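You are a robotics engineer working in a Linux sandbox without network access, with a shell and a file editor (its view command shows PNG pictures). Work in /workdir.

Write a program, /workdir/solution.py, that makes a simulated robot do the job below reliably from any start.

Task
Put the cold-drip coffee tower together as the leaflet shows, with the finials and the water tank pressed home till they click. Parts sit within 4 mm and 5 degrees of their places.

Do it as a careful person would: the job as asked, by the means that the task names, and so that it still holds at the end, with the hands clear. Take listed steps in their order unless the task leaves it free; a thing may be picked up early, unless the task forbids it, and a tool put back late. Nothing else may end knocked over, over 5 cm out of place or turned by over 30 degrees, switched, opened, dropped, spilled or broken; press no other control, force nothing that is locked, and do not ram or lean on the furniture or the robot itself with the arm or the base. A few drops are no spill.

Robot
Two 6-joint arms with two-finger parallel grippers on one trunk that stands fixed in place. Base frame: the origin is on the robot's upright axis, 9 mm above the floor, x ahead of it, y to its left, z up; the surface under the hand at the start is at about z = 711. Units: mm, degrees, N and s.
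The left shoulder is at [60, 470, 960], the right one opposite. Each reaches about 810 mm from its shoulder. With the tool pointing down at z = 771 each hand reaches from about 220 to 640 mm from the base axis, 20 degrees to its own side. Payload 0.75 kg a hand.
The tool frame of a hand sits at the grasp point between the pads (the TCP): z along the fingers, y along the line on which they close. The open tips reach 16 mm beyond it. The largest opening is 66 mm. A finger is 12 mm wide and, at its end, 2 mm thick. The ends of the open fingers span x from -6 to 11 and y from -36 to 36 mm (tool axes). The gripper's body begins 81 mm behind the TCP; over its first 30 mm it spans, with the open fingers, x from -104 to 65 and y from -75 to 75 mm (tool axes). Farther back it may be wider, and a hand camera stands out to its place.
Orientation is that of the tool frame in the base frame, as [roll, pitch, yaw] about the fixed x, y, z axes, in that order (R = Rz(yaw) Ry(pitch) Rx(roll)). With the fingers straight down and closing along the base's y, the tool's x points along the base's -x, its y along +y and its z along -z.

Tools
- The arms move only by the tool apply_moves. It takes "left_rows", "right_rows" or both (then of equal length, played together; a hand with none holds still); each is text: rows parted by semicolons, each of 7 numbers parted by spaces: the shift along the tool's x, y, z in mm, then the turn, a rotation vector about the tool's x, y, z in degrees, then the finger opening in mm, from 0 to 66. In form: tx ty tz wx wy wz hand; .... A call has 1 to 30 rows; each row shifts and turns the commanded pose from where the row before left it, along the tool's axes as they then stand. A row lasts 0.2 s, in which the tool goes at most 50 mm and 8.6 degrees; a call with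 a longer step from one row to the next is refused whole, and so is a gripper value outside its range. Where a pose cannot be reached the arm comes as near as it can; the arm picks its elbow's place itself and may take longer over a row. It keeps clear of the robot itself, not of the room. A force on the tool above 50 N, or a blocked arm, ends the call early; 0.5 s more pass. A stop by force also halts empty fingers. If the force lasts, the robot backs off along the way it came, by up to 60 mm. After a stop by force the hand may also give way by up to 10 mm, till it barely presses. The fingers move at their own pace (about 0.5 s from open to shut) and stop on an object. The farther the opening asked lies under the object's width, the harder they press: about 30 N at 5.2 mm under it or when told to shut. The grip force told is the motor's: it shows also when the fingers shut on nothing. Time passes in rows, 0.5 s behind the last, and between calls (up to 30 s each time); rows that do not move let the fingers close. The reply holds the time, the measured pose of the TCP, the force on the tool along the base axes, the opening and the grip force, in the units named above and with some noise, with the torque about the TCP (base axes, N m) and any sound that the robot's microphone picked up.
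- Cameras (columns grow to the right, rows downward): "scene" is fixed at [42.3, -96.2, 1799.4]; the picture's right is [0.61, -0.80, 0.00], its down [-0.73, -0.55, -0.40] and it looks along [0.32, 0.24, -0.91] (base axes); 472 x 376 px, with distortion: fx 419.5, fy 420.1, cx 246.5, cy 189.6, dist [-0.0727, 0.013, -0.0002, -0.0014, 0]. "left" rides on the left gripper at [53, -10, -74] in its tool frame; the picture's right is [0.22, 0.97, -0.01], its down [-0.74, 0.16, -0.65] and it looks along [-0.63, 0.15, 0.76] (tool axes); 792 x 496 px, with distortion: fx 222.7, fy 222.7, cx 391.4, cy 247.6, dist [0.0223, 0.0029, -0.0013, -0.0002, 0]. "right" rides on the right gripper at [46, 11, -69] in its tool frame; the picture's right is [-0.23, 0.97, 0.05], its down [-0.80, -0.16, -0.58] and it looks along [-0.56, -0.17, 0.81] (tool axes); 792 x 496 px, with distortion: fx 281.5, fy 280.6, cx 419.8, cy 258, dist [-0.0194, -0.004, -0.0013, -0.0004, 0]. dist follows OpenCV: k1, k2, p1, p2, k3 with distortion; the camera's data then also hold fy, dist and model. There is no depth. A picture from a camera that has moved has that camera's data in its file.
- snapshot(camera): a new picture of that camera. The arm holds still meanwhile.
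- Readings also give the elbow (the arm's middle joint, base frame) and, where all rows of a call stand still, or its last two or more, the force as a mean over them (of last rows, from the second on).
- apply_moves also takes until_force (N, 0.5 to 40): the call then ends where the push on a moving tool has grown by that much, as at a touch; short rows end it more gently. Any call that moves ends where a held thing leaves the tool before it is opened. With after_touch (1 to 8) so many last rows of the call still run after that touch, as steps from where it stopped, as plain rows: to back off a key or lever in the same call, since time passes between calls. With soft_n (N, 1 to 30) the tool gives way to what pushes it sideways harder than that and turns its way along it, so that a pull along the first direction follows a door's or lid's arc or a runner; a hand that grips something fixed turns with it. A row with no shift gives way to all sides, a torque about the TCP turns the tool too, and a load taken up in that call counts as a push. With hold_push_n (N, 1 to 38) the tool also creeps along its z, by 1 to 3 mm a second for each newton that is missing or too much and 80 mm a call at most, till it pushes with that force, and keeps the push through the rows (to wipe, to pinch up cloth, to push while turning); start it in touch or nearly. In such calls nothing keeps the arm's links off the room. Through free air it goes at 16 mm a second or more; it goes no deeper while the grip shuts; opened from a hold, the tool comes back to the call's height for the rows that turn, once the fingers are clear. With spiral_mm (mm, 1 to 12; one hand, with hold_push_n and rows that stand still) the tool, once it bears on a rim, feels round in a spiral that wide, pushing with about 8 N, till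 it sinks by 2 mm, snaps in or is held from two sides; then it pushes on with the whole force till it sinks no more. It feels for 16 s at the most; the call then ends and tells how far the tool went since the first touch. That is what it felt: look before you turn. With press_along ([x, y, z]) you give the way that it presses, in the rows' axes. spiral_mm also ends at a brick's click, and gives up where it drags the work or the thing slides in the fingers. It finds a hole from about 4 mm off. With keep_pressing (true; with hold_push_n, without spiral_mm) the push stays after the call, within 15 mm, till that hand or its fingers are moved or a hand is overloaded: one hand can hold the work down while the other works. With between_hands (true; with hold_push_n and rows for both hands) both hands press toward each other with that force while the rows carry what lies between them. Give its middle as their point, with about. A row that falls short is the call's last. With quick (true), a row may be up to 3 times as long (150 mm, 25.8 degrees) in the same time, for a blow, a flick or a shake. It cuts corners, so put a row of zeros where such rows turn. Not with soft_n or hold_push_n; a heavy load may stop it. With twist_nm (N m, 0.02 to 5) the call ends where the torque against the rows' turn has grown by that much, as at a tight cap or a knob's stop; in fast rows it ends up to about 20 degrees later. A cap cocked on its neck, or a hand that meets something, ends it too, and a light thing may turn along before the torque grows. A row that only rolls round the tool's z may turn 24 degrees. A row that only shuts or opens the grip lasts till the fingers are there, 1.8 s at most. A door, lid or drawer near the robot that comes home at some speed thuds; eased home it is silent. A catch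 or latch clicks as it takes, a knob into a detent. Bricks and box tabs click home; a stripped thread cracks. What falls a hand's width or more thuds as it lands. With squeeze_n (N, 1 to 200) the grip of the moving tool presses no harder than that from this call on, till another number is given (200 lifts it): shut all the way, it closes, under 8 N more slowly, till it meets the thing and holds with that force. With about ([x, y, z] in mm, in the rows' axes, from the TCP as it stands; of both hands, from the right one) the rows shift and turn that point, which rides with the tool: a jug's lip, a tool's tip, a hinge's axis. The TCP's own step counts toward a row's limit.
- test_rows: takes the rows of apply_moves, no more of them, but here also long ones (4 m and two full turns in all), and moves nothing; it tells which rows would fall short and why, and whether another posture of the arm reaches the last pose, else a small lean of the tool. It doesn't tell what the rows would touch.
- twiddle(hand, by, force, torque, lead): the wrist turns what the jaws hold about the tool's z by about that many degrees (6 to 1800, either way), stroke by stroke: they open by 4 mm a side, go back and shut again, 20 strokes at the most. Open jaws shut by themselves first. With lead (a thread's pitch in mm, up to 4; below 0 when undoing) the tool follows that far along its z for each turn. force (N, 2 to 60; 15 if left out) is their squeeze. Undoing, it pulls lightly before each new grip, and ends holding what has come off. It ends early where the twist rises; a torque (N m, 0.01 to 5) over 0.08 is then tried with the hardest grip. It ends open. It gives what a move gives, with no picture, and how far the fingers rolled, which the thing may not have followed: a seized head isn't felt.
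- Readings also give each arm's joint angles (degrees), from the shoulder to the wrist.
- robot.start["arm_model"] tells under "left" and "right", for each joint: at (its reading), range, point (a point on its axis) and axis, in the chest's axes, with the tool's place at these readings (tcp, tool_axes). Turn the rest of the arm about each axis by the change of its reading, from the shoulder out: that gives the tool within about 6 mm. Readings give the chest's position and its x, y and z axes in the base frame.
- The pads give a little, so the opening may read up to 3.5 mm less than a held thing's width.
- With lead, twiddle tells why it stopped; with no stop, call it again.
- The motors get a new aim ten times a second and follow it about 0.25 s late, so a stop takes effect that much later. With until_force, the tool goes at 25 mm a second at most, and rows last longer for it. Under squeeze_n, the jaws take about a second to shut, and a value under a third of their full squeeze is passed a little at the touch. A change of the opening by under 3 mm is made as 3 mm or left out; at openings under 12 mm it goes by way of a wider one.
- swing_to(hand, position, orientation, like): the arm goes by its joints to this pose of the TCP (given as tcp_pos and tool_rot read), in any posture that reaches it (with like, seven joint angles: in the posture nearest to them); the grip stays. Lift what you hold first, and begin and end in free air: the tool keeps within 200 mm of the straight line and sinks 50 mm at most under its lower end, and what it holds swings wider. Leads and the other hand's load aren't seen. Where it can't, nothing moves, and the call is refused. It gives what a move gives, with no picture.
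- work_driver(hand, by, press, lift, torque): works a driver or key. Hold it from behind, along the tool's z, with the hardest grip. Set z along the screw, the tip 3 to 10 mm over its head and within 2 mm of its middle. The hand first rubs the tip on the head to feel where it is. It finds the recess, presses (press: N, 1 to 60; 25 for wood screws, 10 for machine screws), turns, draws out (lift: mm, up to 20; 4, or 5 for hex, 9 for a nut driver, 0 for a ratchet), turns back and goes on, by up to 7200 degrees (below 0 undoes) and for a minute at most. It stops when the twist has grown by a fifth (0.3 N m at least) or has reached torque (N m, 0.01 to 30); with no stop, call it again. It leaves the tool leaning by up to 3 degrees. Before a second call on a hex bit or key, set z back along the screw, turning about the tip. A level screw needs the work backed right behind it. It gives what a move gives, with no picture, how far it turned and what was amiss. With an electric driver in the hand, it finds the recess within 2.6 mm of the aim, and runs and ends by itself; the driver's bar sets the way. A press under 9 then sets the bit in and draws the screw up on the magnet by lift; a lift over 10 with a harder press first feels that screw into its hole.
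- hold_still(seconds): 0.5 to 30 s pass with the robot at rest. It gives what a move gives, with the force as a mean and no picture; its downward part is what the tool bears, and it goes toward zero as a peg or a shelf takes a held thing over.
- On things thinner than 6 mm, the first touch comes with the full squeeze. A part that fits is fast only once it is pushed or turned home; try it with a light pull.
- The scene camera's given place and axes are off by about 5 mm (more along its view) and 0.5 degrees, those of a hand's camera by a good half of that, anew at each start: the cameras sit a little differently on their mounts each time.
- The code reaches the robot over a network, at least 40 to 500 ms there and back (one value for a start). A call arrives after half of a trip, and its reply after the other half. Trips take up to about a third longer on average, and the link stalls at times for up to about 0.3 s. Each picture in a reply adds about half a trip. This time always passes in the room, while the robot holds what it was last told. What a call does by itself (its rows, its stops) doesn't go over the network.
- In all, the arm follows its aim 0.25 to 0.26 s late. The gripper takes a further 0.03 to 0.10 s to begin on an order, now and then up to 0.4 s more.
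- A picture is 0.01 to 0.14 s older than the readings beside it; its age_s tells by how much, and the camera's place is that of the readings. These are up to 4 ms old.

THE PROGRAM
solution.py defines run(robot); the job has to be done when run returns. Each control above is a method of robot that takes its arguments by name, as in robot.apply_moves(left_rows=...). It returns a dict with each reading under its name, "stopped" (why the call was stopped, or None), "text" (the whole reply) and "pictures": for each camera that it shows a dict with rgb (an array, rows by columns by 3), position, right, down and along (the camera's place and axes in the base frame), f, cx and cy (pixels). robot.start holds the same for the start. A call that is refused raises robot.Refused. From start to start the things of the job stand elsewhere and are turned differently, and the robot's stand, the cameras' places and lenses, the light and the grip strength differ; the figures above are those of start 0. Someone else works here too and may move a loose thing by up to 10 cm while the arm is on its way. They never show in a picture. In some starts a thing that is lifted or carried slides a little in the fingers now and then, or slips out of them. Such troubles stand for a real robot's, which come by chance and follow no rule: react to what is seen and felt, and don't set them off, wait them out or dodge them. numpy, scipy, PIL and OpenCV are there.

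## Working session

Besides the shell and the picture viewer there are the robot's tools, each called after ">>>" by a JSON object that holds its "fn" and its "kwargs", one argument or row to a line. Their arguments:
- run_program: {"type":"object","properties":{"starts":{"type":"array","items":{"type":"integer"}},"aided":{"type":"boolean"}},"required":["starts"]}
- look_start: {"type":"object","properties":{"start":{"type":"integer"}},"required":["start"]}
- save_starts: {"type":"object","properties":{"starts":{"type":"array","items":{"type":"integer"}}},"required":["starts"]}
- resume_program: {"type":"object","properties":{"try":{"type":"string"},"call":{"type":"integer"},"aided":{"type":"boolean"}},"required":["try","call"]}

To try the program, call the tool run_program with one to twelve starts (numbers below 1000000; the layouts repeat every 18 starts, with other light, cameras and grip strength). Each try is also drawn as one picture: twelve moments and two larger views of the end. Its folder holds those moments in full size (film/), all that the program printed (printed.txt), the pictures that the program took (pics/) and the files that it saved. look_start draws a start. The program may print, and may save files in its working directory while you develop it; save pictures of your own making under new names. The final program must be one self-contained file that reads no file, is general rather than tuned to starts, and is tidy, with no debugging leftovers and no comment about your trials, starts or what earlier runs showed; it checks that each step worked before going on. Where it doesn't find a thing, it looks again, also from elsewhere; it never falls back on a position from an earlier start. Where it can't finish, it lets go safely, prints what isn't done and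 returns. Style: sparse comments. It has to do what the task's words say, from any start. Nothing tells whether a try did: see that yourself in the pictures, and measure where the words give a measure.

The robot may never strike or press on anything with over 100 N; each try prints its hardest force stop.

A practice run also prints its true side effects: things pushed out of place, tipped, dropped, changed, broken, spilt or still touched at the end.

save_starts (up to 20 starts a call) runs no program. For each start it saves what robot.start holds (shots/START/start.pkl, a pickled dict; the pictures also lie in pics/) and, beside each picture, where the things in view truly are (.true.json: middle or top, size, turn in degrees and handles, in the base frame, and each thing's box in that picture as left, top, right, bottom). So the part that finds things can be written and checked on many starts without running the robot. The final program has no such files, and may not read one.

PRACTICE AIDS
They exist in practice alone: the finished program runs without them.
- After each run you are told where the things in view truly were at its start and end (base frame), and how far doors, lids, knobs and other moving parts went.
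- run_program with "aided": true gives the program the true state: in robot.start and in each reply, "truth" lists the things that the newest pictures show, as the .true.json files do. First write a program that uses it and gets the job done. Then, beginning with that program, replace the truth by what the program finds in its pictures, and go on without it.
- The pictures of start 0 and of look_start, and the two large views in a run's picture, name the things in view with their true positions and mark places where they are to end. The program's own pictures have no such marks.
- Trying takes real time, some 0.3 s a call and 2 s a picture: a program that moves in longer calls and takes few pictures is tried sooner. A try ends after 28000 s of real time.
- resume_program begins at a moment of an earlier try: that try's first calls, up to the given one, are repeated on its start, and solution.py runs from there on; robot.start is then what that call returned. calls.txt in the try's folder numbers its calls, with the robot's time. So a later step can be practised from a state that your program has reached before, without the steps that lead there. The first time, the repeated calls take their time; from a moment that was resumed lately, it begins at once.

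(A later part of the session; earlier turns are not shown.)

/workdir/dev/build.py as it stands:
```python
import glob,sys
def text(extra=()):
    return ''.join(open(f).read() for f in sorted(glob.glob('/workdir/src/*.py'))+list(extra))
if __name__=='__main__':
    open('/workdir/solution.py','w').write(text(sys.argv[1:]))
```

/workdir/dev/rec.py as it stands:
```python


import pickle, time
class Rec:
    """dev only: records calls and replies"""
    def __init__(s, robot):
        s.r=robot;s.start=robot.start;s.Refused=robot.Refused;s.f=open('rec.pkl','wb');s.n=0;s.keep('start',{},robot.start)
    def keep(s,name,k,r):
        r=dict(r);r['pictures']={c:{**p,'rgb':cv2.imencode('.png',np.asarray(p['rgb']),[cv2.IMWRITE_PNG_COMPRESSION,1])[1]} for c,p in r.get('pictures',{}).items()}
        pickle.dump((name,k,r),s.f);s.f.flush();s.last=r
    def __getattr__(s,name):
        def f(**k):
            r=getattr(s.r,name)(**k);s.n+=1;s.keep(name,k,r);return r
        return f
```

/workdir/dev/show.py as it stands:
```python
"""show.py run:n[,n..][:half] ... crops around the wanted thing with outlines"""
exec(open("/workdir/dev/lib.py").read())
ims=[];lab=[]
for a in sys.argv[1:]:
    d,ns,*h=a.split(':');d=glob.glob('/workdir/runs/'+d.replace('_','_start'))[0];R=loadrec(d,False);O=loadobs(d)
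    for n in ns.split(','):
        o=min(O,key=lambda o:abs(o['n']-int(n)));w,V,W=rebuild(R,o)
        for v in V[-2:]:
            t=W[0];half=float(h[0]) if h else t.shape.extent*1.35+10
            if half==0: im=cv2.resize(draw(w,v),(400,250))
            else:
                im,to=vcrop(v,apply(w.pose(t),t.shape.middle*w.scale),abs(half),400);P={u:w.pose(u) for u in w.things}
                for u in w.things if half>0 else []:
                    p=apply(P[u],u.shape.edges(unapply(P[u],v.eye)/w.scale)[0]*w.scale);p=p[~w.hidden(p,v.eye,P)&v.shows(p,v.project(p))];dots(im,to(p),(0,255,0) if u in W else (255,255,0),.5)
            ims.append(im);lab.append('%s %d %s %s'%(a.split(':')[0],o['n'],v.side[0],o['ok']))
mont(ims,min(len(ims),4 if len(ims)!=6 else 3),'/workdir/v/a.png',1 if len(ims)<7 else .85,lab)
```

View /workdir/v/a.png

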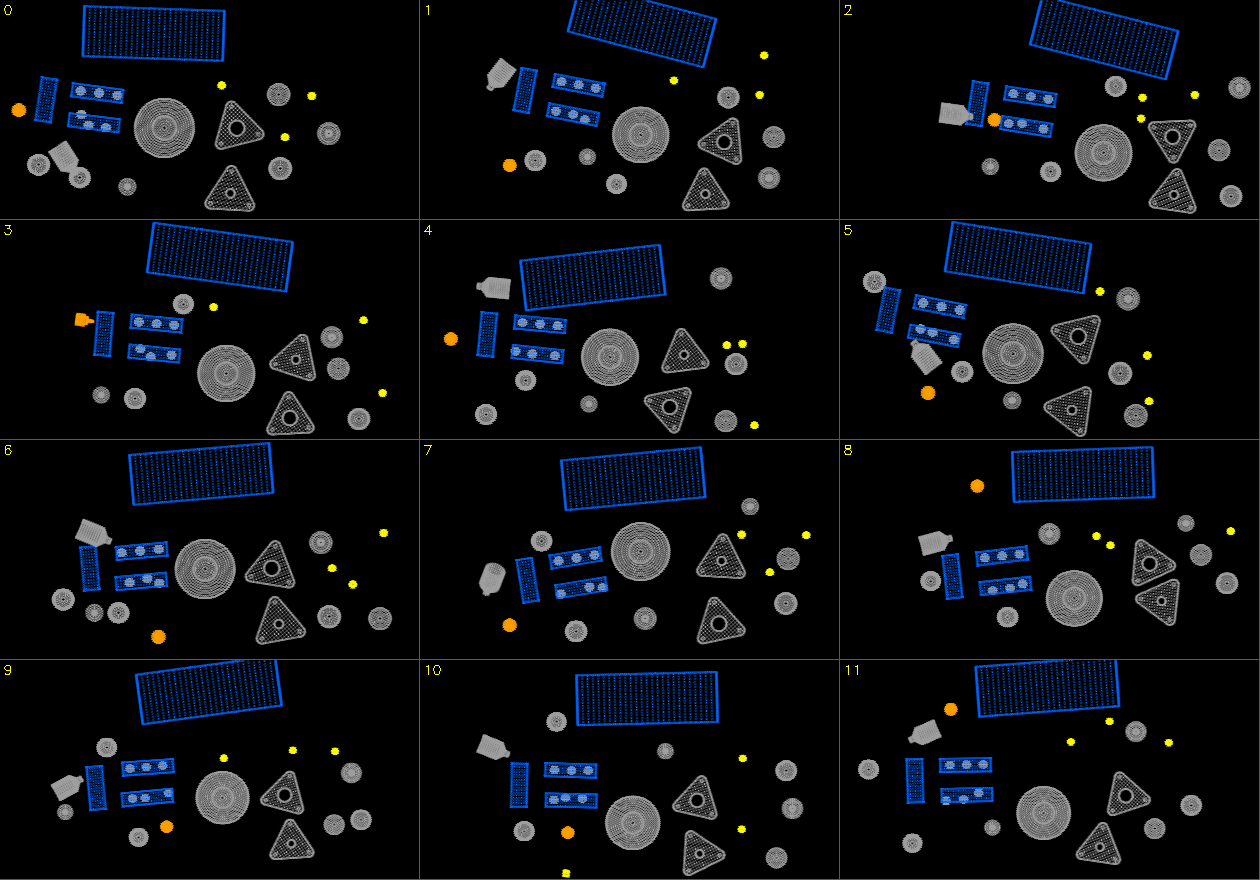

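```bash
cd /workdir && python3 dev/build.py dev/rec.py dev/e2.py && python3 -m pyflakes solution.py 2>&1 | head
```

```text
python3.13: No module named pyflakes
```

>>> {"fn": "run_program", "kwargs": {
  "starts": [1,8,2,0,9],
  "aided": true
}}

```text
start 1: the program ran to its end; ended at 1183 s after 1159 calls; force stops 0; side effects: cd crown is still touched; picture: runs/016_start1/film.png
truly, at the start (base frame, mm): tower base middle [411.0, 17.0, 732.0], turned -88.0 degrees; cork coaster middle [404.0, -382.0, 725.0], turned -139.0 degrees; coffee beaker middle [334.0, 333.0, 755.0], turned -111.0 degrees; long tower post middle [570.0, 254.0, 804.0], turned -101.0 degrees; short tower post middle [456.0, 185.0, 784.0], turned -82.0 degrees; long tower post middle [561.0, 203.0, 804.0], turned -101.0 degrees; short tower post middle [472.0, 220.0, 784.0], turned -101.0 degrees; long tower post middle [551.0, 152.0, 804.0], turned -101.0 degrees; short tower post middle [482.0, 271.0, 784.0], turned -101.0 degrees; filter shelf middle [403.0, -240.0, 724.0], turned -115.0 degrees; valve shelf middle [249.0, -175.0, 724.0], turned -87.0 degrees; grounds cup middle [264.0, 90.0, 752.0], turned 18.0 degrees; steel sieve middle [345.0, 177.0, 741.0], turned 21.0 degrees; drip spreader middle [523.0, -246.0, 728.0], turned 78.0 degrees; drip valve middle [320.0, 410.0, 743.0], turned -168.0 degrees; tank lid middle [282.0, -368.0, 733.0], turned 81.0 degrees
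truly, at the end (base frame, mm): tower base middle [411.0, 17.0, 732.0], turned -88.0 degrees; cork coaster middle [411.0, 17.0, 747.0], turned 118.0 degrees; long tower post middle [378.0, 70.0, 802.0], turned -114.0 degrees; short tower post middle [473.0, 19.0, 912.0], turned -141.0 degrees; long tower post middle [381.0, -38.0, 802.0], turned 171.0 degrees; short tower post middle [381.0, -38.0, 912.0], turned 173.0 degrees; short tower post middle [378.0, 70.0, 912.0], turned 172.0 degrees; filter shelf middle [404.0, 3.0, 852.0], turned 152.0 degrees; valve shelf middle [267.0, -177.0, 759.0], turned -86.0 degrees; grounds cup middle [412.0, 17.0, 872.0], turned 61.0 degrees; drip spreader middle [412.0, 17.0, 907.0], turned 64.0 degrees; drip valve middle [320.0, 410.0, 743.0], turned -168.0 degrees; tank lid middle [282.0, -368.0, 733.0], turned 81.0 degrees; brass finial middle [649.0, -353.0, 728.0], turned -152.0 degrees; brass finial middle [574.0, -82.0, 728.0], turned -47.0 degrees; brass finial middle [531.0, -339.0, 728.0], turned 77.0 degrees
12 the right arm has no free way

start 8: the program ran to its end; ended at 1151 s after 993 calls; force stops 0; side effects: none; picture: runs/016_start8/film.png
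truly, at the start (base frame, mm): tower base middle [337.0, -19.0, 726.0], turned -101.0 degrees; cork coaster middle [468.0, -399.0, 720.0], turned -109.0 degrees; coffee beaker middle [281.0, 181.0, 750.0], turned -166.0 degrees; long tower post middle [459.0, 248.0, 798.0], turned -84.0 degrees; short tower post middle [381.0, 135.0, 779.0], turned -84.0 degrees; long tower post middle [464.0, 197.0, 798.0], turned -84.0 degrees; short tower post middle [367.0, 173.0, 779.0], turned -87.0 degrees; long tower post middle [470.0, 145.0, 798.0], turned -84.0 degrees; short tower post middle [361.0, 225.0, 779.0], turned -85.0 degrees; filter shelf middle [456.0, -239.0, 719.0], turned -65.0 degrees; valve shelf middle [315.0, -287.0, 719.0], turned 114.0 degrees; grounds cup middle [389.0, 411.0, 747.0], turned -74.0 degrees; steel sieve middle [563.0, -354.0, 735.0], turned -24.0 degrees; drip spreader middle [383.0, -477.0, 722.0], turned 51.0 degrees; drip valve middle [674.0, 271.0, 738.0], turned 79.0 degrees; tank lid middle [531.0, 55.0, 728.0], turned -146.0 degrees
truly, at the end (base frame, mm): tower base middle [337.0, -20.0, 726.0], turned -101.0 degrees; cork coaster middle [337.0, -20.0, 742.0], turned -110.0 degrees; coffee beaker middle [328.0, -32.0, 784.0], turned 137.0 degrees; long tower post middle [318.0, 39.0, 796.0], turned -97.0 degrees; short tower post middle [398.0, -32.0, 906.0], turned 22.0 degrees; long tower post middle [297.0, -66.0, 796.0], turned 164.0 degrees; short tower post middle [296.0, -67.0, 906.0], turned -162.0 degrees; short tower post middle [433.0, 167.0, 781.0], turned 31.0 degrees; filter shelf middle [353.0, -24.0, 846.0], turned -101.0 degrees; valve shelf middle [460.0, 205.0, 743.0], turned -35.0 degrees; grounds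 cup middle [338.0, -22.0, 866.0], turned 155.0 degrees; drip spreader middle [338.0, -22.0, 901.0], turned -3.0 degrees; drip valve middle [674.0, 271.0, 738.0], turned 79.0 degrees; tank lid middle [531.0, 55.0, 728.0], turned -146.0 degrees; brass finial middle [320.0, 40.0, 875.0], turned -9.0 degrees; brass finial middle [303.0, 30.0, 859.0], turned 112.0 degrees
13 no hand can bring the finial to its place

start 2: the program ran to its end; ended at 700 s after 758 calls; force stops 0; side effects: cd carafe is still touched; picture: runs/016_start2/film.png
truly, at the start (base frame, mm): tower base middle [342.0, -107.0, 736.0], turned -114.0 degrees; cork coaster middle [350.0, -455.0, 729.0], turned -115.0 degrees; coffee beaker middle [542.0, -144.0, 760.0], turned -135.0 degrees; long tower post middle [519.0, 162.0, 809.0], turned -99.0 degrees; short tower post middle [414.0, 72.0, 789.0], turned -99.0 degrees; long tower post middle [511.0, 110.0, 809.0], turned -99.0 degrees; short tower post middle [430.0, 137.0, 789.0], turned -93.0 degrees; long tower post middle [503.0, 58.0, 809.0], turned -99.0 degrees; short tower post middle [430.0, 176.0, 789.0], turned -99.0 degrees; filter shelf middle [375.0, -315.0, 728.0], turned 93.0 degrees; valve shelf middle [232.0, -321.0, 728.0], turned -98.0 degrees; grounds cup middle [286.0, 51.0, 757.0], turned 33.0 degrees; steel sieve middle [301.0, 231.0, 745.0], turned 113.0 degrees; drip spreader middle [212.0, -490.0, 732.0], turned -4.0 degrees; drip valve middle [441.0, 218.0, 748.0], turned -79.0 degrees; tank lid middle [538.0, -516.0, 738.0], turned 111.0 degrees
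truly, at the end (base frame, mm): tower base middle [342.0, -107.0, 736.0], turned -114.0 degrees; cork coaster middle [343.0, -107.0, 752.0], turned 12.0 degrees; coffee beaker middle [344.0, -107.0, 826.0], turned -83.0 degrees; long tower post middle [519.0, 162.0, 809.0], turned -99.0 degrees; short tower post middle [414.0, 72.0, 789.0], turned -99.0 degrees; long tower post middle [511.0, 110.0, 809.0], turned -99.0 degrees; short tower post middle [430.0, 137.0, 789.0], turned -93.0 degrees; long tower post middle [503.0, 58.0, 809.0], turned -99.0 degrees; short tower post middle [430.0, 176.0, 789.0], turned -99.0 degrees; filter shelf middle [375.0, -315.0, 728.0], turned 93.0 degrees; valve shelf middle [232.0, -321.0, 728.0], turned -98.0 degrees; grounds cup middle [286.0, 51.0, 757.0], turned 33.0 degrees; steel sieve middle [301.0, 231.0, 745.0], turned 113.0 degrees; drip spreader middle [212.0, -490.0, 732.0], turned -4.0 degrees; drip valve middle [441.0, 218.0, 748.0], turned -79.0 degrees; tank lid middle [538.0, -516.0, 738.0], turned 111.0 degrees
1 the beaker does not go into its place

start 0: the program ran to its end; ended at 1071 s after 816 calls; force stops 1, the hardest at 73 N; side effects: none; picture: runs/016_start0/film.png
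truly, at the start (base frame, mm): tower base middle [432.0, 189.0, 724.0], turned -33.0 degrees; cork coaster middle [533.0, -153.0, 717.0], turned 105.0 degrees; coffee beaker middle [321.0, 566.0, 750.0], turned -93.0 degrees; long tower post middle [543.0, 441.0, 802.0], turned -97.0 degrees; short tower post middle [433.0, 365.0, 781.0], turned -102.0 degrees; long tower post middle [536.0, 385.0, 802.0], turned -97.0 degrees; short tower post middle [440.0, 417.0, 781.0], turned -80.0 degrees; long tower post middle [529.0, 330.0, 802.0], turned -97.0 degrees; short tower post middle [472.0, 438.0, 781.0], turned -99.0 degrees; filter shelf middle [428.0, -44.0, 716.0], turned 164.0 degrees; valve shelf middle [253.0, -10.0, 716.0], turned -93.0 degrees; grounds cup middle [283.0, 443.0, 746.0], turned 50.0 degrees; steel sieve middle [256.0, 300.0, 734.0], turned 68.0 degrees; drip spreader middle [311.0, -159.0, 720.0], turned 86.0 degrees; drip valve middle [484.0, 625.0, 737.0], turned 171.0 degrees; tank lid middle [417.0, -304.0, 726.0], turned -33.0 degrees
truly, at the end (base frame, mm): tower base middle [358.0, 220.0, 724.0], turned -35.0 degrees; cork coaster middle [472.0, 167.0, 717.0], turned -120.0 degrees; coffee beaker middle [455.0, 172.0, 769.0], turned -40.0 degrees; long tower post middle [543.0, 441.0, 802.0], turned -97.0 degrees; short tower post middle [433.0, 365.0, 781.0], turned -102.0 degrees; long tower post middle [536.0, 384.0, 802.0], turned -132.0 degrees; short tower post middle [440.0, 417.0, 781.0], turned -80.0 degrees; long tower post middle [529.0, 330.0, 802.0], turned -97.0 degrees; short tower post middle [472.0, 438.0, 781.0], turned -99.0 degrees; filter shelf middle [428.0, -44.0, 716.0], turned 164.0 degrees; valve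 shelf middle [253.0, -10.0, 716.0], turned -93.0 degrees; grounds cup middle [283.0, 443.0, 746.0], turned 50.0 degrees; steel sieve middle [256.0, 300.0, 734.0], turned 68.0 degrees; drip spreader middle [311.0, -159.0, 720.0], turned 86.0 degrees; drip valve middle [484.0, 625.0, 737.0], turned 171.0 degrees; tank lid middle [417.0, -304.0, 726.0], turned -33.0 degrees
1 the beaker is nowhere in sight

start 9: the program did not end by itself; ended at 17895 s after 15830 calls; force stops 0; side effects: cd crown is still touched; picture: runs/016_start9/film.png
truly, at the start (base frame, mm): tower base middle [403.0, 14.0, 723.0], turned -87.0 degrees; cork coaster middle [321.0, -321.0, 717.0], turned -84.0 degrees; coffee beaker middle [553.0, 361.0, 746.0], turned -157.0 degrees; long tower post middle [490.0, 291.0, 791.0], turned -85.0 degrees; short tower post middle [417.0, 176.0, 773.0], turned -78.0 degrees; long tower post middle [494.0, 242.0, 791.0], turned -85.0 degrees; short tower post middle [402.0, 246.0, 773.0], turned -76.0 degrees; long tower post middle [498.0, 193.0, 791.0], turned -85.0 degrees; short tower post middle [400.0, 283.0, 773.0], turned -85.0 degrees; filter shelf middle [425.0, -176.0, 716.0], turned -105.0 degrees; valve shelf middle [279.0, -191.0, 716.0], turned -86.0 degrees; grounds cup middle [284.0, 265.0, 743.0], turned -98.0 degrees; steel sieve middle [360.0, 485.0, 732.0], turned -178.0 degrees; drip spreader middle [336.0, -402.0, 720.0], turned -4.0 degrees; drip valve middle [316.0, 181.0, 734.0], turned -174.0 degrees; tank lid middle [477.0, -373.0, 725.0], turned -135.0 degrees
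truly, at the end (base frame, mm): tower base middle [402.0, 16.0, 723.0], turned -87.0 degrees; cork coaster middle [401.0, 16.0, 738.0], turned 38.0 degrees; coffee beaker middle [401.0, 13.0, 778.0], turned -121.0 degrees; long tower post middle [370.0, 64.0, 789.0], turned -22.0 degrees; short tower post middle [461.0, 19.0, 893.0], turned -119.0 degrees; long tower post middle [375.0, -37.0, 789.0], turned 160.0 degrees; short tower post middle [375.0, -37.0, 893.0], turned 151.0 degrees; long tower post middle [460.0, 19.0, 789.0], turned -128.0 degrees; short tower post middle [370.0, 64.0, 893.0], turned -37.0 degrees; filter shelf middle [417.0, 17.0, 836.0], turned -87.0 degrees; valve shelf middle [280.0, -188.0, 1175.0], turned -71.0 degrees; grounds cup middle [402.0, 16.0, 855.0], turned -20.0 degrees; drip spreader middle [403.0, 17.0, 889.0], turned 135.0 degrees; drip valve middle [316.0, 181.0, 734.0], turned -174.0 degrees; tank lid middle [477.0, -373.0, 725.0], turned -135.0 degrees; brass finial middle [545.0, -197.0, 720.0], turned 116.0 degrees
```

```bash
cd /workdir/runs; for s in 1 8 2 0 9; do echo "== $s"; head -3000 016_start$s/log.txt | grep -v "inch\|near\|glide\|obs \|in hand\|saved\|seen at\|grip" | cut -c1-110 | awk '{printf "%s; ",$0}' | tr -s ' ' | cut -c1-2600; echo; done; tail -3 016_start9/log.txt; rm -rf 016_start9/pics
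```

```text
== 1
76/78 missing [] scale 0.9996904727640572 table 718.7227893495348; 76/78 COASTER right lean 20 up cost 6.2; 108/143 at 0 [ 0.9 1.1 1.1 0.1 -0.5 -0.1]; 116/148 end [ 0.9 0.4 -0.7 -0.3 -0.9 -0. ]; 116/148 BEAKER left lean 20 cost 1.1; 144/184 at 0 [ 0.5 0.3 2.2 -0.7 -0.6 0.4]; 154/192 at 1 [ 1.9 -1.2 2.1 -0.5 -0.2 -0.2]; 164/199 at 2 [ 0.3 -1.3 2.7 -0.5 -0.3 -0.1]; 172/206 at 3 [-0. 0. 2.8 -0.5 -0.3 -0. ]; 179/212 at 4 [ 2.4 -1.6 3. -0.5 -0.3 0. ]; 185/217 at 5 [ 1.5 -3.3 3. -0.5 -0.3 0.1]; 191/221 at 6 [ 2.5 -1.9 3.3 -0.6 -0. 0.2]; 198/227 at 7 [ 1.3 -2.4 3.5 -0.3 -0.5 0.1]; 210/239 at 0 [ 0.7 -0.9 2.2 -0.2 0.2 0.3]; 219/245 at 1 [ 2.2 -2.4 2.8 -0.7 0.1 0.5]; 226/251 at 2 [ 1.3 -1. 3.2 -0.6 0.1 -0.3]; 232/256 at 3 [ 1.2 -1.2 3.7 -0.4 0.1 0.4]; 239/261 at 4 [-0.4 0.2 3.9 -0.2 -0.1 0.1]; 246/267 at 5 [ 1.7 -2.3 3.6 -1. -0.4 0.2]; 253/273 at 6 [-0.8 -1.5 3.9 -0.3 -0. -0.1]; 259/278 at 7 [ 1. -1.2 3.7 -0.5 -0.1 0.2]; 272/290 at 0 [ 2.3 -2.5 2.5 -1.1 0.1 0.8]; 279/296 at 1 [ 1.5 -3. 3.3 -0.3 0.5 1.6]; 287/303 at 2 [ 1.2 -2.1 3.6 -0.5 -0. 0.8]; 292/307 at 3 [-0.2 -0.1 4.1 0.1 0.2 0.4]; 299/313 at 4 [ 0.7 -0.3 3.8 -0.6 -0.5 -0. ]; 307/319 at 5 [ 0.8 -0.2 3.6 -0.3 -0.1 0.9]; 314/325 at 6 [ 1.8 -1.6 3.9 -0.1 0. 0.4]; 321/331 at 7 [ 1.6 -1.6 4. -0.3 -0.3 0.2]; 334/344 at 0 [ 0.8 0.2 2.6 -1.3 -0.3 0.8]; 342/351 at 1 [ 0.9 -0.7 2.7 -0.1 0.2 0.5]; 348/355 at 2 [ 2. -2.7 3.1 -0.3 0.1 0.2]; 355/361 at 3 [ 0.3 -1.5 3.1 -0.1 0.1 0.4]; 361/366 at 4 [ 1.2 -1.3 3.5 -0.2 0.3 -0.2]; 369/373 at 5 [ 1. -2.7 3.5 -0.4 -0.1 0.2]; 375/378 at 6 [-0.7 -0.3 3.5 -0.4 0.1 0.1]; 380/381 at 7 [ 0.1 -1.1 3.6 0.1 0.1 0.6]; 392/393 at 0 [ 2.1 -2.5 2.4 -0.3 0.5 -0. ]; 401/400 at 1 [ 1.8 -1.9 2.7 -0.7 0.1 0.4]; 408/405 at 2 [ 1.3 -1. 3.3 0.2 0.5 0.4]; 415/411 at 3 [ 2.6 -1.8 3.5 -0.8 -0.5 0.4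]; 422/417 at 4 [ 1.5 -0.9 2.9 -0.3 0.4 0.5]; 429/423 at 5 [ 1.4 1.4 3.3 -0.3 -0.3 0.2]; 436/428 at 6 [ 1.2 -1.9 3.3 -0.2 0.1 -0. ]; 442/433 at 7 [ 1.3 -2. 3. -0.6 0.3 0.1]; 455/446 at 0 [-0.6 -0.6 2.8 -0.5 0. -0.1]; 462/451 at 1 [ 1.6 -2.1 3.2 -0.5 0.4 0.1]; 469/457 at 2 [ 2.2 -2.1 3.1 -0.3 -0.2 -0.2]; 476/463 at 3 [ 1. -1.3 2.9 -0.5 0.1 -0. ]; 482/468 at 4 [-1.5 -1.4 3.3 -0.2 0.2 0. ]; 489/473 at 5 [ 1.8 -0.9 3.2 0.1 -0.3 0.2]; 494/477 at 6 [-0.8 -1.2 3.3 -0.6 0.6 0.1]; 500/482 at 7 [ 2.7 -0.3 3.7 -0.4 -0.8 0.5]; 513/494 at 0 [ 1. -0.8 2.9 -0.5 -0.3 -0.2]; 521/501 at 1 [ 2.1 -1.7 2.5 -1. -0.3 0.2]; 529/506 at 2 [-0.8 -0.8 2.6 -0.3 0.6 0.3]; 536/512 at 3 [ 0.9 -0.6 3.4 -0.1 -0.1 -0.2]; 543/518 at 4 [ 1. -2.5 3.3 -0.6 -0.4 -0.3]; 550/523 at 5 [ 1.1 -3.1 2.9 -0.5 0.2 0.6]; 557/529 at 6 [ 1.9 -2.7 3.4 -0.5 0.

== 8
76/79 missing [] scale 0.9935196093089541 table 714.9260132611331; 76/79 COASTER right lean 0 cost 4.6; 106/143 at 0 [ 1.4 0.3 8.7 0.1 -0.5 0.2]; 116/152 at 1 [-1.8 1.5 4.8 0.6 0.1 0.6]; 131/168 at 2 [-0.2 -0.1 -0.4 0.5 -0.5 0.1]; 139/173 end [-1.4 0.4 0.9 0.1 0.8 -0. ]; 139/173 BEAKER left lean 10 cost 1.2; 166/208 at 0 [ 0.9 -1.5 1.2 -0.9 -0. -0.1]; 173/212 end [ 0.7 -1.2 2.3 -0.3 0.1 -0. ]; 173/212 LONG POST left lean 30 cost 1.3; 209/257 at 0 [ 2.5 -1.8 1.2 -0.4 -0.9 -0.1]; 216/262 end [ 0.6 -0.2 1.1 0.1 0. 0. ]; 216/262 LONG POST left lean 20 cost 1.1; 250/308 at 0 [ 1.3 -4. 1.1 -0.3 -0.3 0.1]; 257/314 end [ 0. -0.8 1.8 -0.2 -0.1 0. ]; 257/314 LONG POST left lean 20 cost 0.8; 294/359 at 0 [ 0.2 -2.4 1. -0.3 -0.3 0.5]; 301/363 end [-0.5 0.2 1. 0.3 0.1 -0. ]; 301/363 FILTER SHELF right lean 0 cost 2.5; 339/407 at 0 [ 0.6 0.9 2.3 0.3 -0.2 0.1]; 346/412 end [-0. -0.2 1.6 -0.3 0.1 -0.2]; 346/412 CUP left lean 20 cost 0.8; 381/457 at 0 [ 0.2 -1.1 0.8 -1. -0.7 -0.1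]; 388/462 end [-0.1 -1. -0.3 -0.6 -0.3 0. ]; 388/462 SIEVE right lean 10 cost 2.2; 428/507 at 0 [ 0.1 0.5 0.7 0.6 -0.1 1.1]; 435/513 end [ 0.8 -1.3 0.5 -0.5 -0.2 -0. ]; 435/513 SPREADER right lean 10 cost 2.3; 472/557 at 0 [ 0.7 0.3 0.7 0.1 -0.3 0.1]; 480/564 end [ 0.9 -0.4 0.6 -1.2 -0.2 -0. ]; 480/564 SHORT POST left lean 30 cost 2.3; 514/609 at 0 [ 2. -2.5 1.3 -0.6 -0.3 0.2]; 521/615 end [ 0.6 0.1 1.1 -0.2 -0.2 -0. ]; 521/615 SHORT POST left lean 20 cost 1.1; 556/658 at 0 [ 1.3 -1.2 1.2 -0.5 -0.3 -0.7]; 563/663 end [ 0.1 -0.5 0.7 -0. 0.1 -0. ]; 563/663 SHORT POST left lean 20 cost 0.7; 579/685 swing STOP stopped (left hand): the held thing left the tool; the commanded pose is now the measured; 579/685 WIDTH 0.0; 579/685 LOST short post [327.9 243.7 891. ] left heard: thud ; 587/685 found short post [325.4 244.1 715.1] 0.9999948590447189; 587/685 SHORT POST left lean 20 cost 0.8; 622/735 at 0 [ 0.8 0.1 0.9 -0.8 -0.2 0. ]; 629/741 end [ 0.1 0.1 1.2 0.2 0.1 -0. ]; 629/741 VALVE SHELF right lean 0 cost 3.0; 663/781 at 0 [-0.3 -0.4 1.9 0.2 -0.2 0.4]; 670/786 end [-0.7 -0.2 2.1 -0. -0. 0.2]; 670/786 FINIAL right lean 20 cost 4.2; 706/828 at 0 [ 0.2 0.9 2.7 0.6 -0.8 0.2]; 707/829 press [-0.1 -0.4 -0.5 -0.1 -0. -0. ] [0.9 0.6 7.4] 16.8 ; 708/830 press [-0.3 -0.6 -1.1 -0.1 -0. -0. ] [-0.1 0.7 7.5] 16.8 ; 709/831 press [-0.4 -0.4 -1.4 -0.1 0. 0. ] [ 1.7 2.7 12.9] 16.8 ; 710/833 press [-0.7 -1.1 -1.6 -0.3 0.1 -0. ] [-1.2 -1.7 13.4] 16.8 ; 711/834 press [-1.4 -0.4 -2.2 0. 0.2 -0.1] [-0.8 0.4 18.1] 16.8 heard: snap ; 712/835 press [-1.4 -0.3 -2.3 0.1 0.2 -0.1] [-0.3 0.8 22.4] 16.8 heard: snap ; 713/836 pre

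== 2
76/78 missing [] scale 1.0086072624636797 table 723.4844380675308; 76/78 COASTER right lean 10 up cost 4.3; 109/144 at 0 [ 0.6 0.8 -0.5 0.3 0.6 0.3]; 117/150 end [ 1.5 -0.4 -0.3 -0.6 -0.3 0. ]; 117/150 BEAKER right lean 20 cost 0.8; 145/184 at 0 [ 1.2 2.5 2.7 0.8 -0.8 -0.5]; 152/189 at 1 [ 2.4 2.8 2.6 0.3 -0.5 -0.2]; 159/195 at 2 [ 1.2 1.8 3.1 0.3 -0.4 0.1]; 167/202 at 3 [ 1.2 3. 3.2 0.6 -0.7 -0.3]; 172/206 at 4 [-1.9 -0.1 3.5 -0.2 -0. 0. ]; 177/210 at 5 [ 0. -0.4 4.5 0.1 0. -0.1]; 185/216 at 6 [ 1.7 2.9 2.9 0.8 -0.8 -0.1]; 192/222 at 7 [ 2.4 2.6 3.1 0.4 -0.5 0.1]; 205/235 at 0 [ 2. 2.3 2.7 1.1 -0.6 -0.4]; 213/242 at 1 [ 1. 1. 3.3 0.3 -0.8 0.2]; 220/248 at 2 [ 2.6 3.2 3. 0.6 -0.5 -0.2]; 227/254 at 3 [ 2. 3.6 2.9 0.3 -0.5 -0.2]; 235/261 at 4 [ 2. 1.6 2.9 0.6 -0.6 -0.2]; 242/266 at 5 [ 2. 2.6 3.2 0.6 -0.5 0.2]; 250/273 at 6 [ 2.1 2.9 3. 0.5 -0.6 -0.4]; 257/279 at 7 [ 2.2 1.5 3.4 0.7 -0.4 0. ]; 269/290 at 0 [ 1.6 2.6 2.9 0.7 -0.5 -0.1]; 276/296 at 1 [ 0.9 2.1 3.1 0.2 -0.5 0.1]; 283/302 at 2 [ 2.8 3. 3.3 0.6 -0.3 -0.2]; 290/308 at 3 [ 2.7 2.5 3.2 0.6 -0.5 -0.2]; 296/312 at 4 [-0.4 0.8 3.6 0.1 -0.2 0.1]; 303/318 at 5 [ 0.7 1.6 3.6 -0.1 -0.4 -0.2]; 311/325 at 6 [ 1.8 2.8 3.2 0.6 -0.7 0.1]; 317/330 at 7 [ 1.2 0.1 3.6 0.2 -0. -0.1]; 328/340 at 0 [ 1.1 1.2 3.2 0.2 -0.6 0.1]; 335/346 at 1 [ 1.7 2.6 3.4 0.4 -0.2 0.1]; 343/353 at 2 [ 0.3 1.5 2.9 0.5 -0.6 0.1]; 350/359 at 3 [ 0.2 1.6 3.5 0.4 -0.5 0.3]; 356/363 at 4 [ 0.6 0.1 3.4 0.2 -0.4 0.1]; 363/369 at 5 [ 1.1 2.4 3.2 0.5 -0.6 -0. ]; 370/375 at 6 [ 2.1 3.7 3.1 0.7 -0.5 -0.3]; 376/380 at 7 [ 0.4 0.8 3.3 0.1 -0.3 0.3]; 389/392 at 0 [ 2.3 2.3 2.2 0.1 -0.5 -0. ]; 399/400 at 1 [ 0.6 1.5 2.7 -0.3 -0.3 0.3]; 407/407 at 2 [ 1.5 2. 2.9 1.1 -0.5 -0.2]; 415/414 at 3 [ 1.4 1.6 3.2 0.5 -0.9 -0.3]; 422/420 at 4 [ 0.9 2. 3.2 0.3 -0.5 -0.1];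 429/425 at 5 [ 0.6 1.2 3.2 0.4 -0.4 0.1]; 437/432 at 6 [ 3. 2.2 3. 0.4 -0.8 -0.3]; 443/437 at 7 [ 0.9 1.7 3.3 0.2 -0.5 0.5]; 456/450 at 0 [ 2. 2.6 3. 0.9 -0.4 -0.4]; 463/456 at 1 [ 1.8 3.2 3. 0.3 -0.6 -0.2]; 470/461 at 2 [ 1.9 2.2 3.3 0.3 -0.5 0.1]; 477/467 at 3 [ 2.7 2.1 3. 0.6 -0.5 -0. ]; 484/473 at 4 [ 2.2 2.1 3.3 0.4 -0.7 0.1]; 491/479 at 5 [ 1. 2.2 3.1 0.6 -0.5 -0. ]; 498/485 at 6 [ 1.5 1.4 3.5 -0.1 -0.4 -0. ]; 505/490 at 7 [ 1.4 1.1 3.4 0.2 -0.5 0.2]; 518/503 at 0 [ 2. 3.3 2.1 0.4 -0.4 -0.7]; 526/508 at 1 [-0.7 0.7 3.2 0. -0.3 -0.2]; 533/514 at 2 [ 1.8 2.1 3. 0.3 -0.5 -0.2]; 539/519 at 3 [ 0.1 0.3 3.1 0. -0.3 0.2]; 546/524 at 4 [ 1.4 1. 3.1 0.3 -0.2 0.1]; 552/529 at 5 [ 0.3 1.7 3. 0.1 -0.4 0.2]; 560/536 at 6 [ 2.1 2.4 2.8 0.5 -0.7 -0.2]; 568/543 at 7 [-0.2 -0.5 3.2 0.4 -0.9 0.1]; 580/554

== 0
76/98 missing [] scale 1.066690635994946 table 712.137742757565; 76/98 COASTER right lean 20 cost 5.6; 93/150 RELAY [305. 85. 712.1] 1.0; 105/167 at 0 [ 1. 1.8 1.1 0.6 -0.5 -0. ]; 109/174 COASTER left lean 0 cost 3.5; 141/219 at 0 [ 1.9 -0.5 0.7 -1.3 -0.1 0.6]; 149/226 end [ 1.3 -0. -0.3 0.5 -0.4 -0. ]; 149/226 BEAKER left lean 10 cost 1.0; 184/281 at 0 [ 2.3 -1.9 3.4 -0.2 -0.6 -0.1]; 190/287 at 1 [ 1.6 -0.9 3.5 0.6 -0.3 0.3]; 195/292 at 2 [-0.6 1.4 3. -0.1 0.3 -0.3]; 201/299 at 3 [ 2.7 -0.2 3.1 -0.2 -0.1 -0.2]; 209/307 at 4 [ 2.5 -1.5 3.1 -0.3 -0.4 -0.2]; 216/315 at 5 [ 2.7 -1.5 3.4 -0.6 -0.6 0.2]; 223/323 at 6 [ 2.6 -2.9 3.5 0. -0.3 0.3]; 230/330 at 7 [ 2.4 -2.1 3.1 -0.4 -0.5 -0.2]; 242/345 at 0 [ 2. -1.9 3.5 -0. -0.3 0. ]; 249/353 at 1 [ 2.2 -1.9 3.4 -0.7 -0.5 -0.1]; 255/359 at 2 [ 0.7 -0.5 3.6 0.3 0.3 0.1]; 263/368 at 3 [ 2.4 -2.1 3.2 -0.7 -0.6 0.2]; 269/375 at 4 [ 1.8 -1.5 3.4 -0. -0.4 0.3]; 276/382 at 5 [ 1.7 -0.8 3.5 -0.5 -0.1 -0.3]; 283/390 at 6 [ 2.9 -0.6 3.6 -0.2 -0.2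 0.2]; 291/399 at 7 [ 1.3 -0.6 3.2 -0.4 -0.7 -0.3]; 303/413 at 0 [ 0.8 -0.7 3.2 -0.2 -0.3 0.2]; 308/418 at 1 [ 1.3 -1.7 4.8 -0. -0.2 -0. ]; 315/426 at 2 [ 2.8 -1.8 2.7 -0.1 -0.4 -0.2]; 323/435 at 3 [ 1.5 -1.4 2.9 -0.1 -0.4 -0.1]; 330/443 at 4 [ 1.7 -0.6 2.8 -0.1 0.1 -0.1]; 337/450 at 5 [ 2.2 -2. 2.9 -0.1 -0.1 0.1]; 345/459 at 6 [ 0.2 -0.7 3. -0.2 -0.3 0. ]; 351/466 at 7 [ 1.2 0.5 2.9 0.1 0. -0. ]; 362/479 at 0 [ 1.5 -0.2 3.2 -0.2 -0.2 0.3]; 369/487 at 1 [ 0.9 -1.1 3.1 -0.1 -0.5 0. ]; 376/494 at 2 [ 0. -0.1 3.2 -0.1 -0.1 -0.2]; 384/503 at 3 [ 3.8 -2.3 2.9 -0.5 -0.8 0.1]; 392/512 at 4 [ 2.7 -1.3 3.2 -0.2 0.1 -0.3]; 399/520 at 5 [ 2.2 -2. 2.9 -0.1 -0.2 -0.1]; 405/526 at 6 [ 0.5 0. 3. -0.2 0. -0.4]; 412/534 at 7 [ 2.7 -1.5 3. 0. -0.8 0.4]; 424/548 at 0 [ 1.7 -3. 3.1 -0.4 -0.5 0.4]; 432/557 at 1 [ 2.1 -1.9 3. -0.2 -1. -0. ]; 439/565 at 2 [ 3.1 -1.7 2.9 0.1 0.1 -0.1]; 446/573 at 3 [ 0.8 0. 2.9 -0.2 -0.3 -0. ]; 452/579 at 4 [ 1.9 -1.3 2.8 0.1 -0.2 0.4]; 459/586 at 5 [ 2.2 -1.2 3.2 -0.1 -0.5 -0. ]; 466/594 at 6 [ 1.8 0.9 3.5 -0.4 0.5 0.2]; 474/603 at 7 [ 1.6 -1.5 3.1 -0.3 -0.8 0.3]; 487/618 at 0 [ 3. -2.2 3.3 -0.3 -1. -0.1]; 496/629 at 1 [ 3.4 -2.4 2.7 -0.5 -0.6 0. ]; 503/636 at 2 [ 2.9 -1.4 2.9 -0.5 -0.1 0.3]; 511/645 at 3 [ 0.8 -1.1 2.9 -0.2 -0.6 0. ]; 518/652 at 4 [ 3.4 -1.4 2.8 -0.3 -0.3 -0. ]; 525/660 at 5 [ 2.2 -1.6 2.5 -0.2 -0.2 0.2]; 533/669 at 6 [ 0.8 -1.7 2.8 -0.4 -0.2 0.4]; 540/676 at 7 [ 1.6 -1. 2.6 -0.4 -0.7 -0. ]; 554/694 at 0 [-0.5 1.2 -1.3 0.5 -0.1 -0.7]; 564/704 at 1 [ 0.2 0.9 -1.5 0.4 0.3 -0.1]; 572/711 end [ 0.6 1.2 -1.8 0.2 0.1 0. ]; 572/711 LOST beaker [436.2 183.1 746

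== 9
76/104 missing [] scale 0.9398265489871978 table 712.0006783901121; 76/104 FINIAL right lean 30 up cost 10.1; 90/154 RELAY [ 470. -275. 712.] 1.0; 103/174 at 0 [ 1.8 0.1 -0.7 0.4 -0.4 0.1]; 106/179 COASTER right lean 20 cost 5.7; 135/225 at 0 [ 1. 1.3 2.5 0.3 -0.2 -0. ]; 144/235 at 1 [ 1. 0.8 2.7 0.4 -0.2 -0. ]; 154/248 at 2 [ 1.6 2. 2.5 0.7 -0.8 -0.2]; 165/260 at 3 [ 1.4 2.5 2.5 0.5 -0.2 0. ]; 177/274 at 4 [ 0.9 2.4 2.9 0.6 -0.4 0.1]; 186/285 at 5 [ 2.6 0.8 2.2 0.3 -0.5 -0.1]; 193/290 end [-0.6 0.2 -0.8 -0.2 -0.6 0. ]; 193/290 BEAKER left lean 20 cost 1.1; 221/337 at 0 [ 0.1 0.2 2.2 -0.4 -0.4 0.3]; 231/348 at 1 [ 0.9 -0.6 2.2 -0.1 -0.2 0.1]; 241/359 at 2 [ 2. -3.3 1.7 -0.7 -0.5 0.1]; 250/369 at 3 [-0.4 -1. 2.1 0.1 -0.3 0.1]; 257/374 end [-0.1 -2.1 1.8 -0.4 -0.3 -0. ]; 257/374 LONG POST left lean 30 cost 1.3; 290/430 at 0 [ 1.8 -1.4 0.7 -0.5 -0.9 -0.4]; 297/438 end [ 0.1 -1. 0.8 -0.2 0. 0. ]; 297/438 LONG POST left lean 20 cost 1.2; 330/495 at 0 [ 1.2 -1.7 1.1 -0.4 -0.7 -0.4]; 337/503 end [-0.3 -0.7 0.8 -0.2 -0.1 -0. ]; 337/503 LONG POST left lean 20 cost 0.8; 370/560 at 0 [ 1.2 -1. 0.9 -0.3 -0. -0.5]; 377/567 end [ 0.1 0.3 0.5 -0.1 -0.1 -0. ]; 377/567 FILTER SHELF right lean 10 cost 4.1; 412/621 at 0 [ 0.9 0.5 1.1 0.6 -0.4 0.1]; 419/627 end [ 0.5 0.7 1. -0.3 -0.1 -0.3]; 419/627 CUP left lean 10 cost 1.4; 453/680 at 0 [ 0.4 -1. 0.3 -0.3 -0.6 -0.1]; 460/685 end [-0.4 -0.3 0.1 -0.2 -0. -0. ]; 460/685 SIEVE left lean 10 cost 3.5; 485/729 at 0 [ 1. -0.8 47.9 -0.3 -0.1 -0.1]; 505/754 at 1 [ 1.2 -2.6 0.6 -0.7 -0.8 0.1]; 512/760 end [ 0.3 -0. 0.4 -0.5 -0.5 0. ]; 512/760 SPREADER right lean 20 cost 3.2; 543/808 at 0 [ 0.8 0.6 0.3 0.1 -0.2 0.1]; 550/814 end [ 0.6 1.1 0.1 0. -0.2 0. ]; 550/814 SHORT POST left lean 20 cost 1.4; 586/871 at 0 [-0. -0.7 1. -0.3 0.1 -0.2]; 593/879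 end [-0. -0.1 0.5 0.1 -0. -0. ]; 593/879 SHORT POST left lean 30 cost 1.0; 628/939 at 0 [ 1. -2.8 0.4 -1.5 -0.4 -0.1]; 635/947 end [-0.4 0.1 0.6 -0. -0. 0. ]; 635/947 SHORT POST left lean 20 cost 0.8; 671/1003 at 0 [ 0.5 -0.6 0.4 -0.7 -0.7 0.2]; 678/1011 end [-0.1 -0.6 0.9 0.1 -0. 0. ]; 678/1011 VALVE SHELF right lean 10 up cost 4.4; 693/1037 refused it found no way there; nothing moved; 694/1039 refused it found no way there; nothing moved; 695/1041 refused it found no way there; nothing moved; 696/1042 refused it found no way there; nothing moved; 697/1044 refused it found no way there; nothing moved; 698/1045 refused it found no way there; nothing moved; 699/1047 refused it found no way there; nothing moved; 700/1048 refused it found no way there; nothing moved; 701/1050 refused it found n

8259/17887   refused it found no way there; nothing moved
8260/17890   refused it found no way there; nothing moved
8261/17893   refused it found no way there; nothing moved
```

```bash
cd /workdir/runs; tail -8 016_start1/log.txt | cut -c1-120; echo; awk -F/ '$1>=196 && $1<=209' 016_start8/log.txt | cut -c1-110; awk -F/ '$1>=160 && $1<=166' 016_start8/log.txt | cut -c1-110;  awk -F/ '$1>=100 && $1<=116' 016_start8/log.txt | cut -c1-110; echo; awk -F/ '$1>=119 && $1<=144' 016_start9/log.txt | grep -v near| cut -c1-110; awk -F/ '$1>=706 && $1<=725' 016_start8/log.txt | cut -c1-110
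```

```text
1154/1177       inch [-0.  -0.1 -4.5] step 4.4 owed 0.7 [0.  0.4 1. ] 
1155/1178       inch [ 0.3  0.9 -2.6] step 2.3 owed 0.8 [1.4 1.1 1.7] 
1156/1179       inch [0.7 1.3 0.9] step 2.2 owed -0.7 [-2.5 -2.6  1.6] 
1157/1180   grip 35.9 of 33.7 [-0.9  0.8 -1.5 -0.5 -0.  -0.1]
1158/1182     glide [-0.7  1.  -0.5  0.1  0.1 -0.3] [-1.8 -1.1 -3.3] 
1159/1182   obs valve shelf 0.80/258 
1159/1182   in hand [ 1.2 -1.2 -0.3 -0.   0.2 -0.9]
1159/1182 TROUBLE the right arm has no free way

196/245     glide [ 0.6 -1.3  0.3  0.1 -0.1  0.1] [ 0.6 -1.5  1.7] 
198/245   obs long post 0.57/263 
198/245   in hand [-0.4  0.1 -0.3 -0.  -0.4  0. ]
199/247       inch [ 0.8 -0.1 -8. ] step 2.5 owed -1.3 [ 3.  -5.7 -1.8] 
200/248       inch [-0.7  0.8 -7. ] step 2.5 owed 1.5 [-2.   3.   0.7] 
201/249       inch [ 0.7  0.9 -4.9] step 2.5 owed 1.5 [ 0.7 -0.4  1.3] 
202/250       inch [-0.5 -0.5 -2.9] step 2.4 owed 1.5 [ 0.  -0.8  1.2] 
203/251       inch [-0.4 -0.5 -0.3] step 2.2 owed 0.6 [-0.4  0.4  0.3] 
204/252       inch [-0.2  0.2 -8.4] step 5.0 owed -0.3 [ 1.3 -1.9 -0.1] 
205/253       inch [ 0.1 -0.2 -5.9] step 4.2 owed 1.7 [ 1.  -1.1  1.7] 
206/254       inch [ 0.4 -0.5 -2.8] step 2.9 owed 1.0 [ 0.5 -0.2  1.7] 
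207/255       inch [-1.   0.5 -2.7] step 2.2 owed 2.8 [-3.5  6.   1.9] 
208/256       inch [-2.4  1.7 -2.6] step 2.2 owed 4.0 [ 1.4 -0.5  7.8] 
209/257   at 0 [ 2.5 -1.8  1.2 -0.4 -0.9 -0.1]
160/203     glide [-0.3 -0.6  0.4 -0.  -0.2  0. ] [ 1.1 -0.8  0.8] 
162/203   obs beaker 0.28/538 
162/203   in hand [-0.  -0.2  0.1  0.3 -0.  -0. ]
163/205       inch [ 0.4 -0.7 -6.1] step 2.5 owed -0.8 [-0.1 -0.3  0.7] 
164/206       inch [-0.9  0.7 -4. ] step 2.5 owed 0.4 [-1.5  3.3  0.5] 
165/207       inch [-0.9  1.4 -2.8] step 2.2 owed 1.3 [ 1.4 -3.6 10.1] 
166/208   at 0 [ 0.9 -1.5  1.2 -0.9 -0.  -0.1]
100/127   obs coaster 0.48/162 
100/127   in hand [ 0.5  0.3 -0.7 -0.3  1.5 -0. ]
101/138     glide [-1.1 -0.8 -1.2 -0.1  0.4 -0.1] [0.4 0.  1.1] 
103/138   obs coaster 0.22/158 BAD
103/138   obs coaster 0.46/156 
103/138   in hand [ 1.6  1.8  1.6  5.4 -2.3  1.4]
104/141     glide [ 0.4 -0.8  0.6 -0.1 -0.3  0.1] [ 2.5  3.3 -3.1] 
105/142       inch [-0.8 -0.4 -9.4] step 2.5 owed 0.8 [-2.3 -3.7  2.6] 
106/143   at 0 [ 1.4  0.3  8.7  0.1 -0.5  0.2]
107/144     glide [-0.4  0.7  0.9  0.2  0.1  0.2] [-0.5  0.  -2.2] 
109/144   obs coaster 0.26/137 
109/144   in hand [ 1.7  1.8  1.5  5.5 -2.2  1.1]
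110/146       inch [ -0.4  -1.  -11.1] step 2.5 owed 1.1 [-3.  -3.4  1.7] 
111/147       inch [-0.5 -0.2 -8.9] step 2.5 owed 1.1 [-1.2 -2.   3.7] 
112/148       inch [-0.1 -0.4 -8.4] step 2.5 owed 2.8 [-0.8 -1.4  7. ] 
113/149       inch [ 0.6 -1.1 -7.4] step 2.5 owed 3.4 [-1.3  0.2  7.5] 
114/150       inch [ 1.4 -1.3 -5.7] step 2.5 owed 3.3 [-1.1  1.7  6.9] 
115/151       inch [ 1.6 -1.3 -5.3] step 2.5 owed 4.4 [-3.6  1.1 10.7] 
116/152   at 1 [-1.8  1.5  4.8  0.6  0.1  0.6]

119/201   obs coaster 0.49/146 
119/201   in hand [ 0.2 -0.2 -0.4 -0.1  1.9  0.1]
125/201   obs coaster 0.43/184 
125/201   in hand [-0.1 -0.3  0.5 -0.2 -0.4  0.1]
126/214     glide [-1.7 -1.1 -0.2 -0.3  0.3 -0. ] [-3.5 -5.2  1.4] 
128/214   obs coaster 0.44/184 
128/214   in hand [ 0.2 -0.2  0.  -0.  -0.3  0. ]
129/217       inch [-0.4 -0.6 -9.2] step 2.5 owed 0.2 [-3.3 -5.2  0.8] 
130/218       inch [-0.8 -0.8 -7.7] step 2.5 owed 1.0 [0.1 1.5 1.9] 
131/219       inch [-0.6  0.1 -4.7] step 2.5 owed 0.3 [0.2 1.2 1.7] 
132/221       inch [-0.5 -0.1 -3.7] step 2.4 owed 1.6 [ 0.1 -2.2  5. ] 
133/222       inch [-1.  -0.6 -3.9] step 2.2 owed 3.4 [-0.2 -1.1  4.8] 
134/223       inch [-0.8 -1.4 -3.6] step 2.2 owed 4.3 [ 0.  -1.   8.3] 
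135/225   at 0 [ 1.   1.3  2.5  0.3 -0.2 -0. ]
136/226     glide [-0.  -0.9 -1.9 -0.4  0.2 -0.3] [ 1.9  2.  -2.9] 
138/226   obs coaster 0.42/187 
138/226   in hand [ 0.2 -0.2  0.   0.  -0.2  0. ]
139/229       inch [-0.3 -1.9 -8.8] step 2.5 owed 2.0 [-3.2 -4.2  0.4] 
140/230       inch [ 0.4 -1.7 -6.8] step 2.5 owed 1.9 [-0.9  1.2  1.2] 
141/232       inch [-0.5  0.  -4.9] step 2.5 owed 1.9 [0.7 1.4 0.6] 
142/233       inch [-0.8 -0.  -3.8] step 2.4 owed 2.7 [1.  0.2 4.8] 
143/234       inch [-1.2 -0.5 -3.8] step 2.2 owed 4.1 [1.4 0.8 4.9] 
144/235   at 1 [ 1.   0.8  2.7  0.4 -0.2 -0. ]
706/828   at 0 [ 0.2  0.9  2.7  0.6 -0.8  0.2]
707/829       press [-0.1 -0.4 -0.5 -0.1 -0.  -0. ] [0.9 0.6 7.4] 16.8  
708/830       press [-0.3 -0.6 -1.1 -0.1 -0.  -0. ] [-0.1  0.7  7.5] 16.8  
709/831       press [-0.4 -0.4 -1.4 -0.1  0.   0. ] [ 1.7  2.7 12.9] 16.8  
710/833       press [-0.7 -1.1 -1.6 -0.3  0.1 -0. ] [-1.2 -1.7 13.4] 16.8  
711/834       press [-1.4 -0.4 -2.2  0.   0.2 -0.1] [-0.8  0.4 18.1] 16.8 heard: snap 
712/835       press [-1.4 -0.3 -2.3  0.1  0.2 -0.1] [-0.3  0.8 22.4] 16.8 heard: snap 
713/836       press [-2.  -0.9 -2.5 -0.2  0.3  0.1] [-0.5  1.3 21.6] 16.8 heard: snap 
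714/838       press [-1.8 -1.2 -2.6 -0.3  0.3  0.1] [-2.5  1.6 23.2] 16.8 heard: snap 
715/839       press [-1.1 -1.3 -2.4 -0.1  0.2 -0. ] [-1.2  2.3 29.4] 16.9 heard: snap 
716/840       press [-0.9 -1.1 -2.6 -0.2  0.  -0. ] [-3.  -1.  29.5] 16.9 heard: snap 
717/841       press [-0.9 -1.2 -2.6 -0.2  0.  -0. ] [-2.3 -0.5 34.7] 16.9 heard: snap 
718/842       press [-0.7 -1.2 -2.7 -0.2  0.  -0. ] [-2.5  1.1 36.8] 16.9 heard: snap 
719/844       press [-0.7 -0.8 -2.9 -0.  -0.1  0.1] [-2.9 -0.4 43.1] 16.9 heard: snap 
722/848     glide [ 0.5  0.5 -0.1 -0.1 -0.1 -0.1] [-0.4  0.4 -2.2] 
725/848   obs finial 0.54/72 
725/848   end [ 0.2  0.1  0.3  3.3 -0.7  0. ]
725/848 FINIAL right lean 20  cost 3.0
```

```bash
cd /workdir/dev; export OMP_NUM_THREADS=1 OPENBLAS_NUM_THREADS=1; python3 show.py 016_2:141,146:-55 016_2:141,146:55
```

```text
(no output)
```

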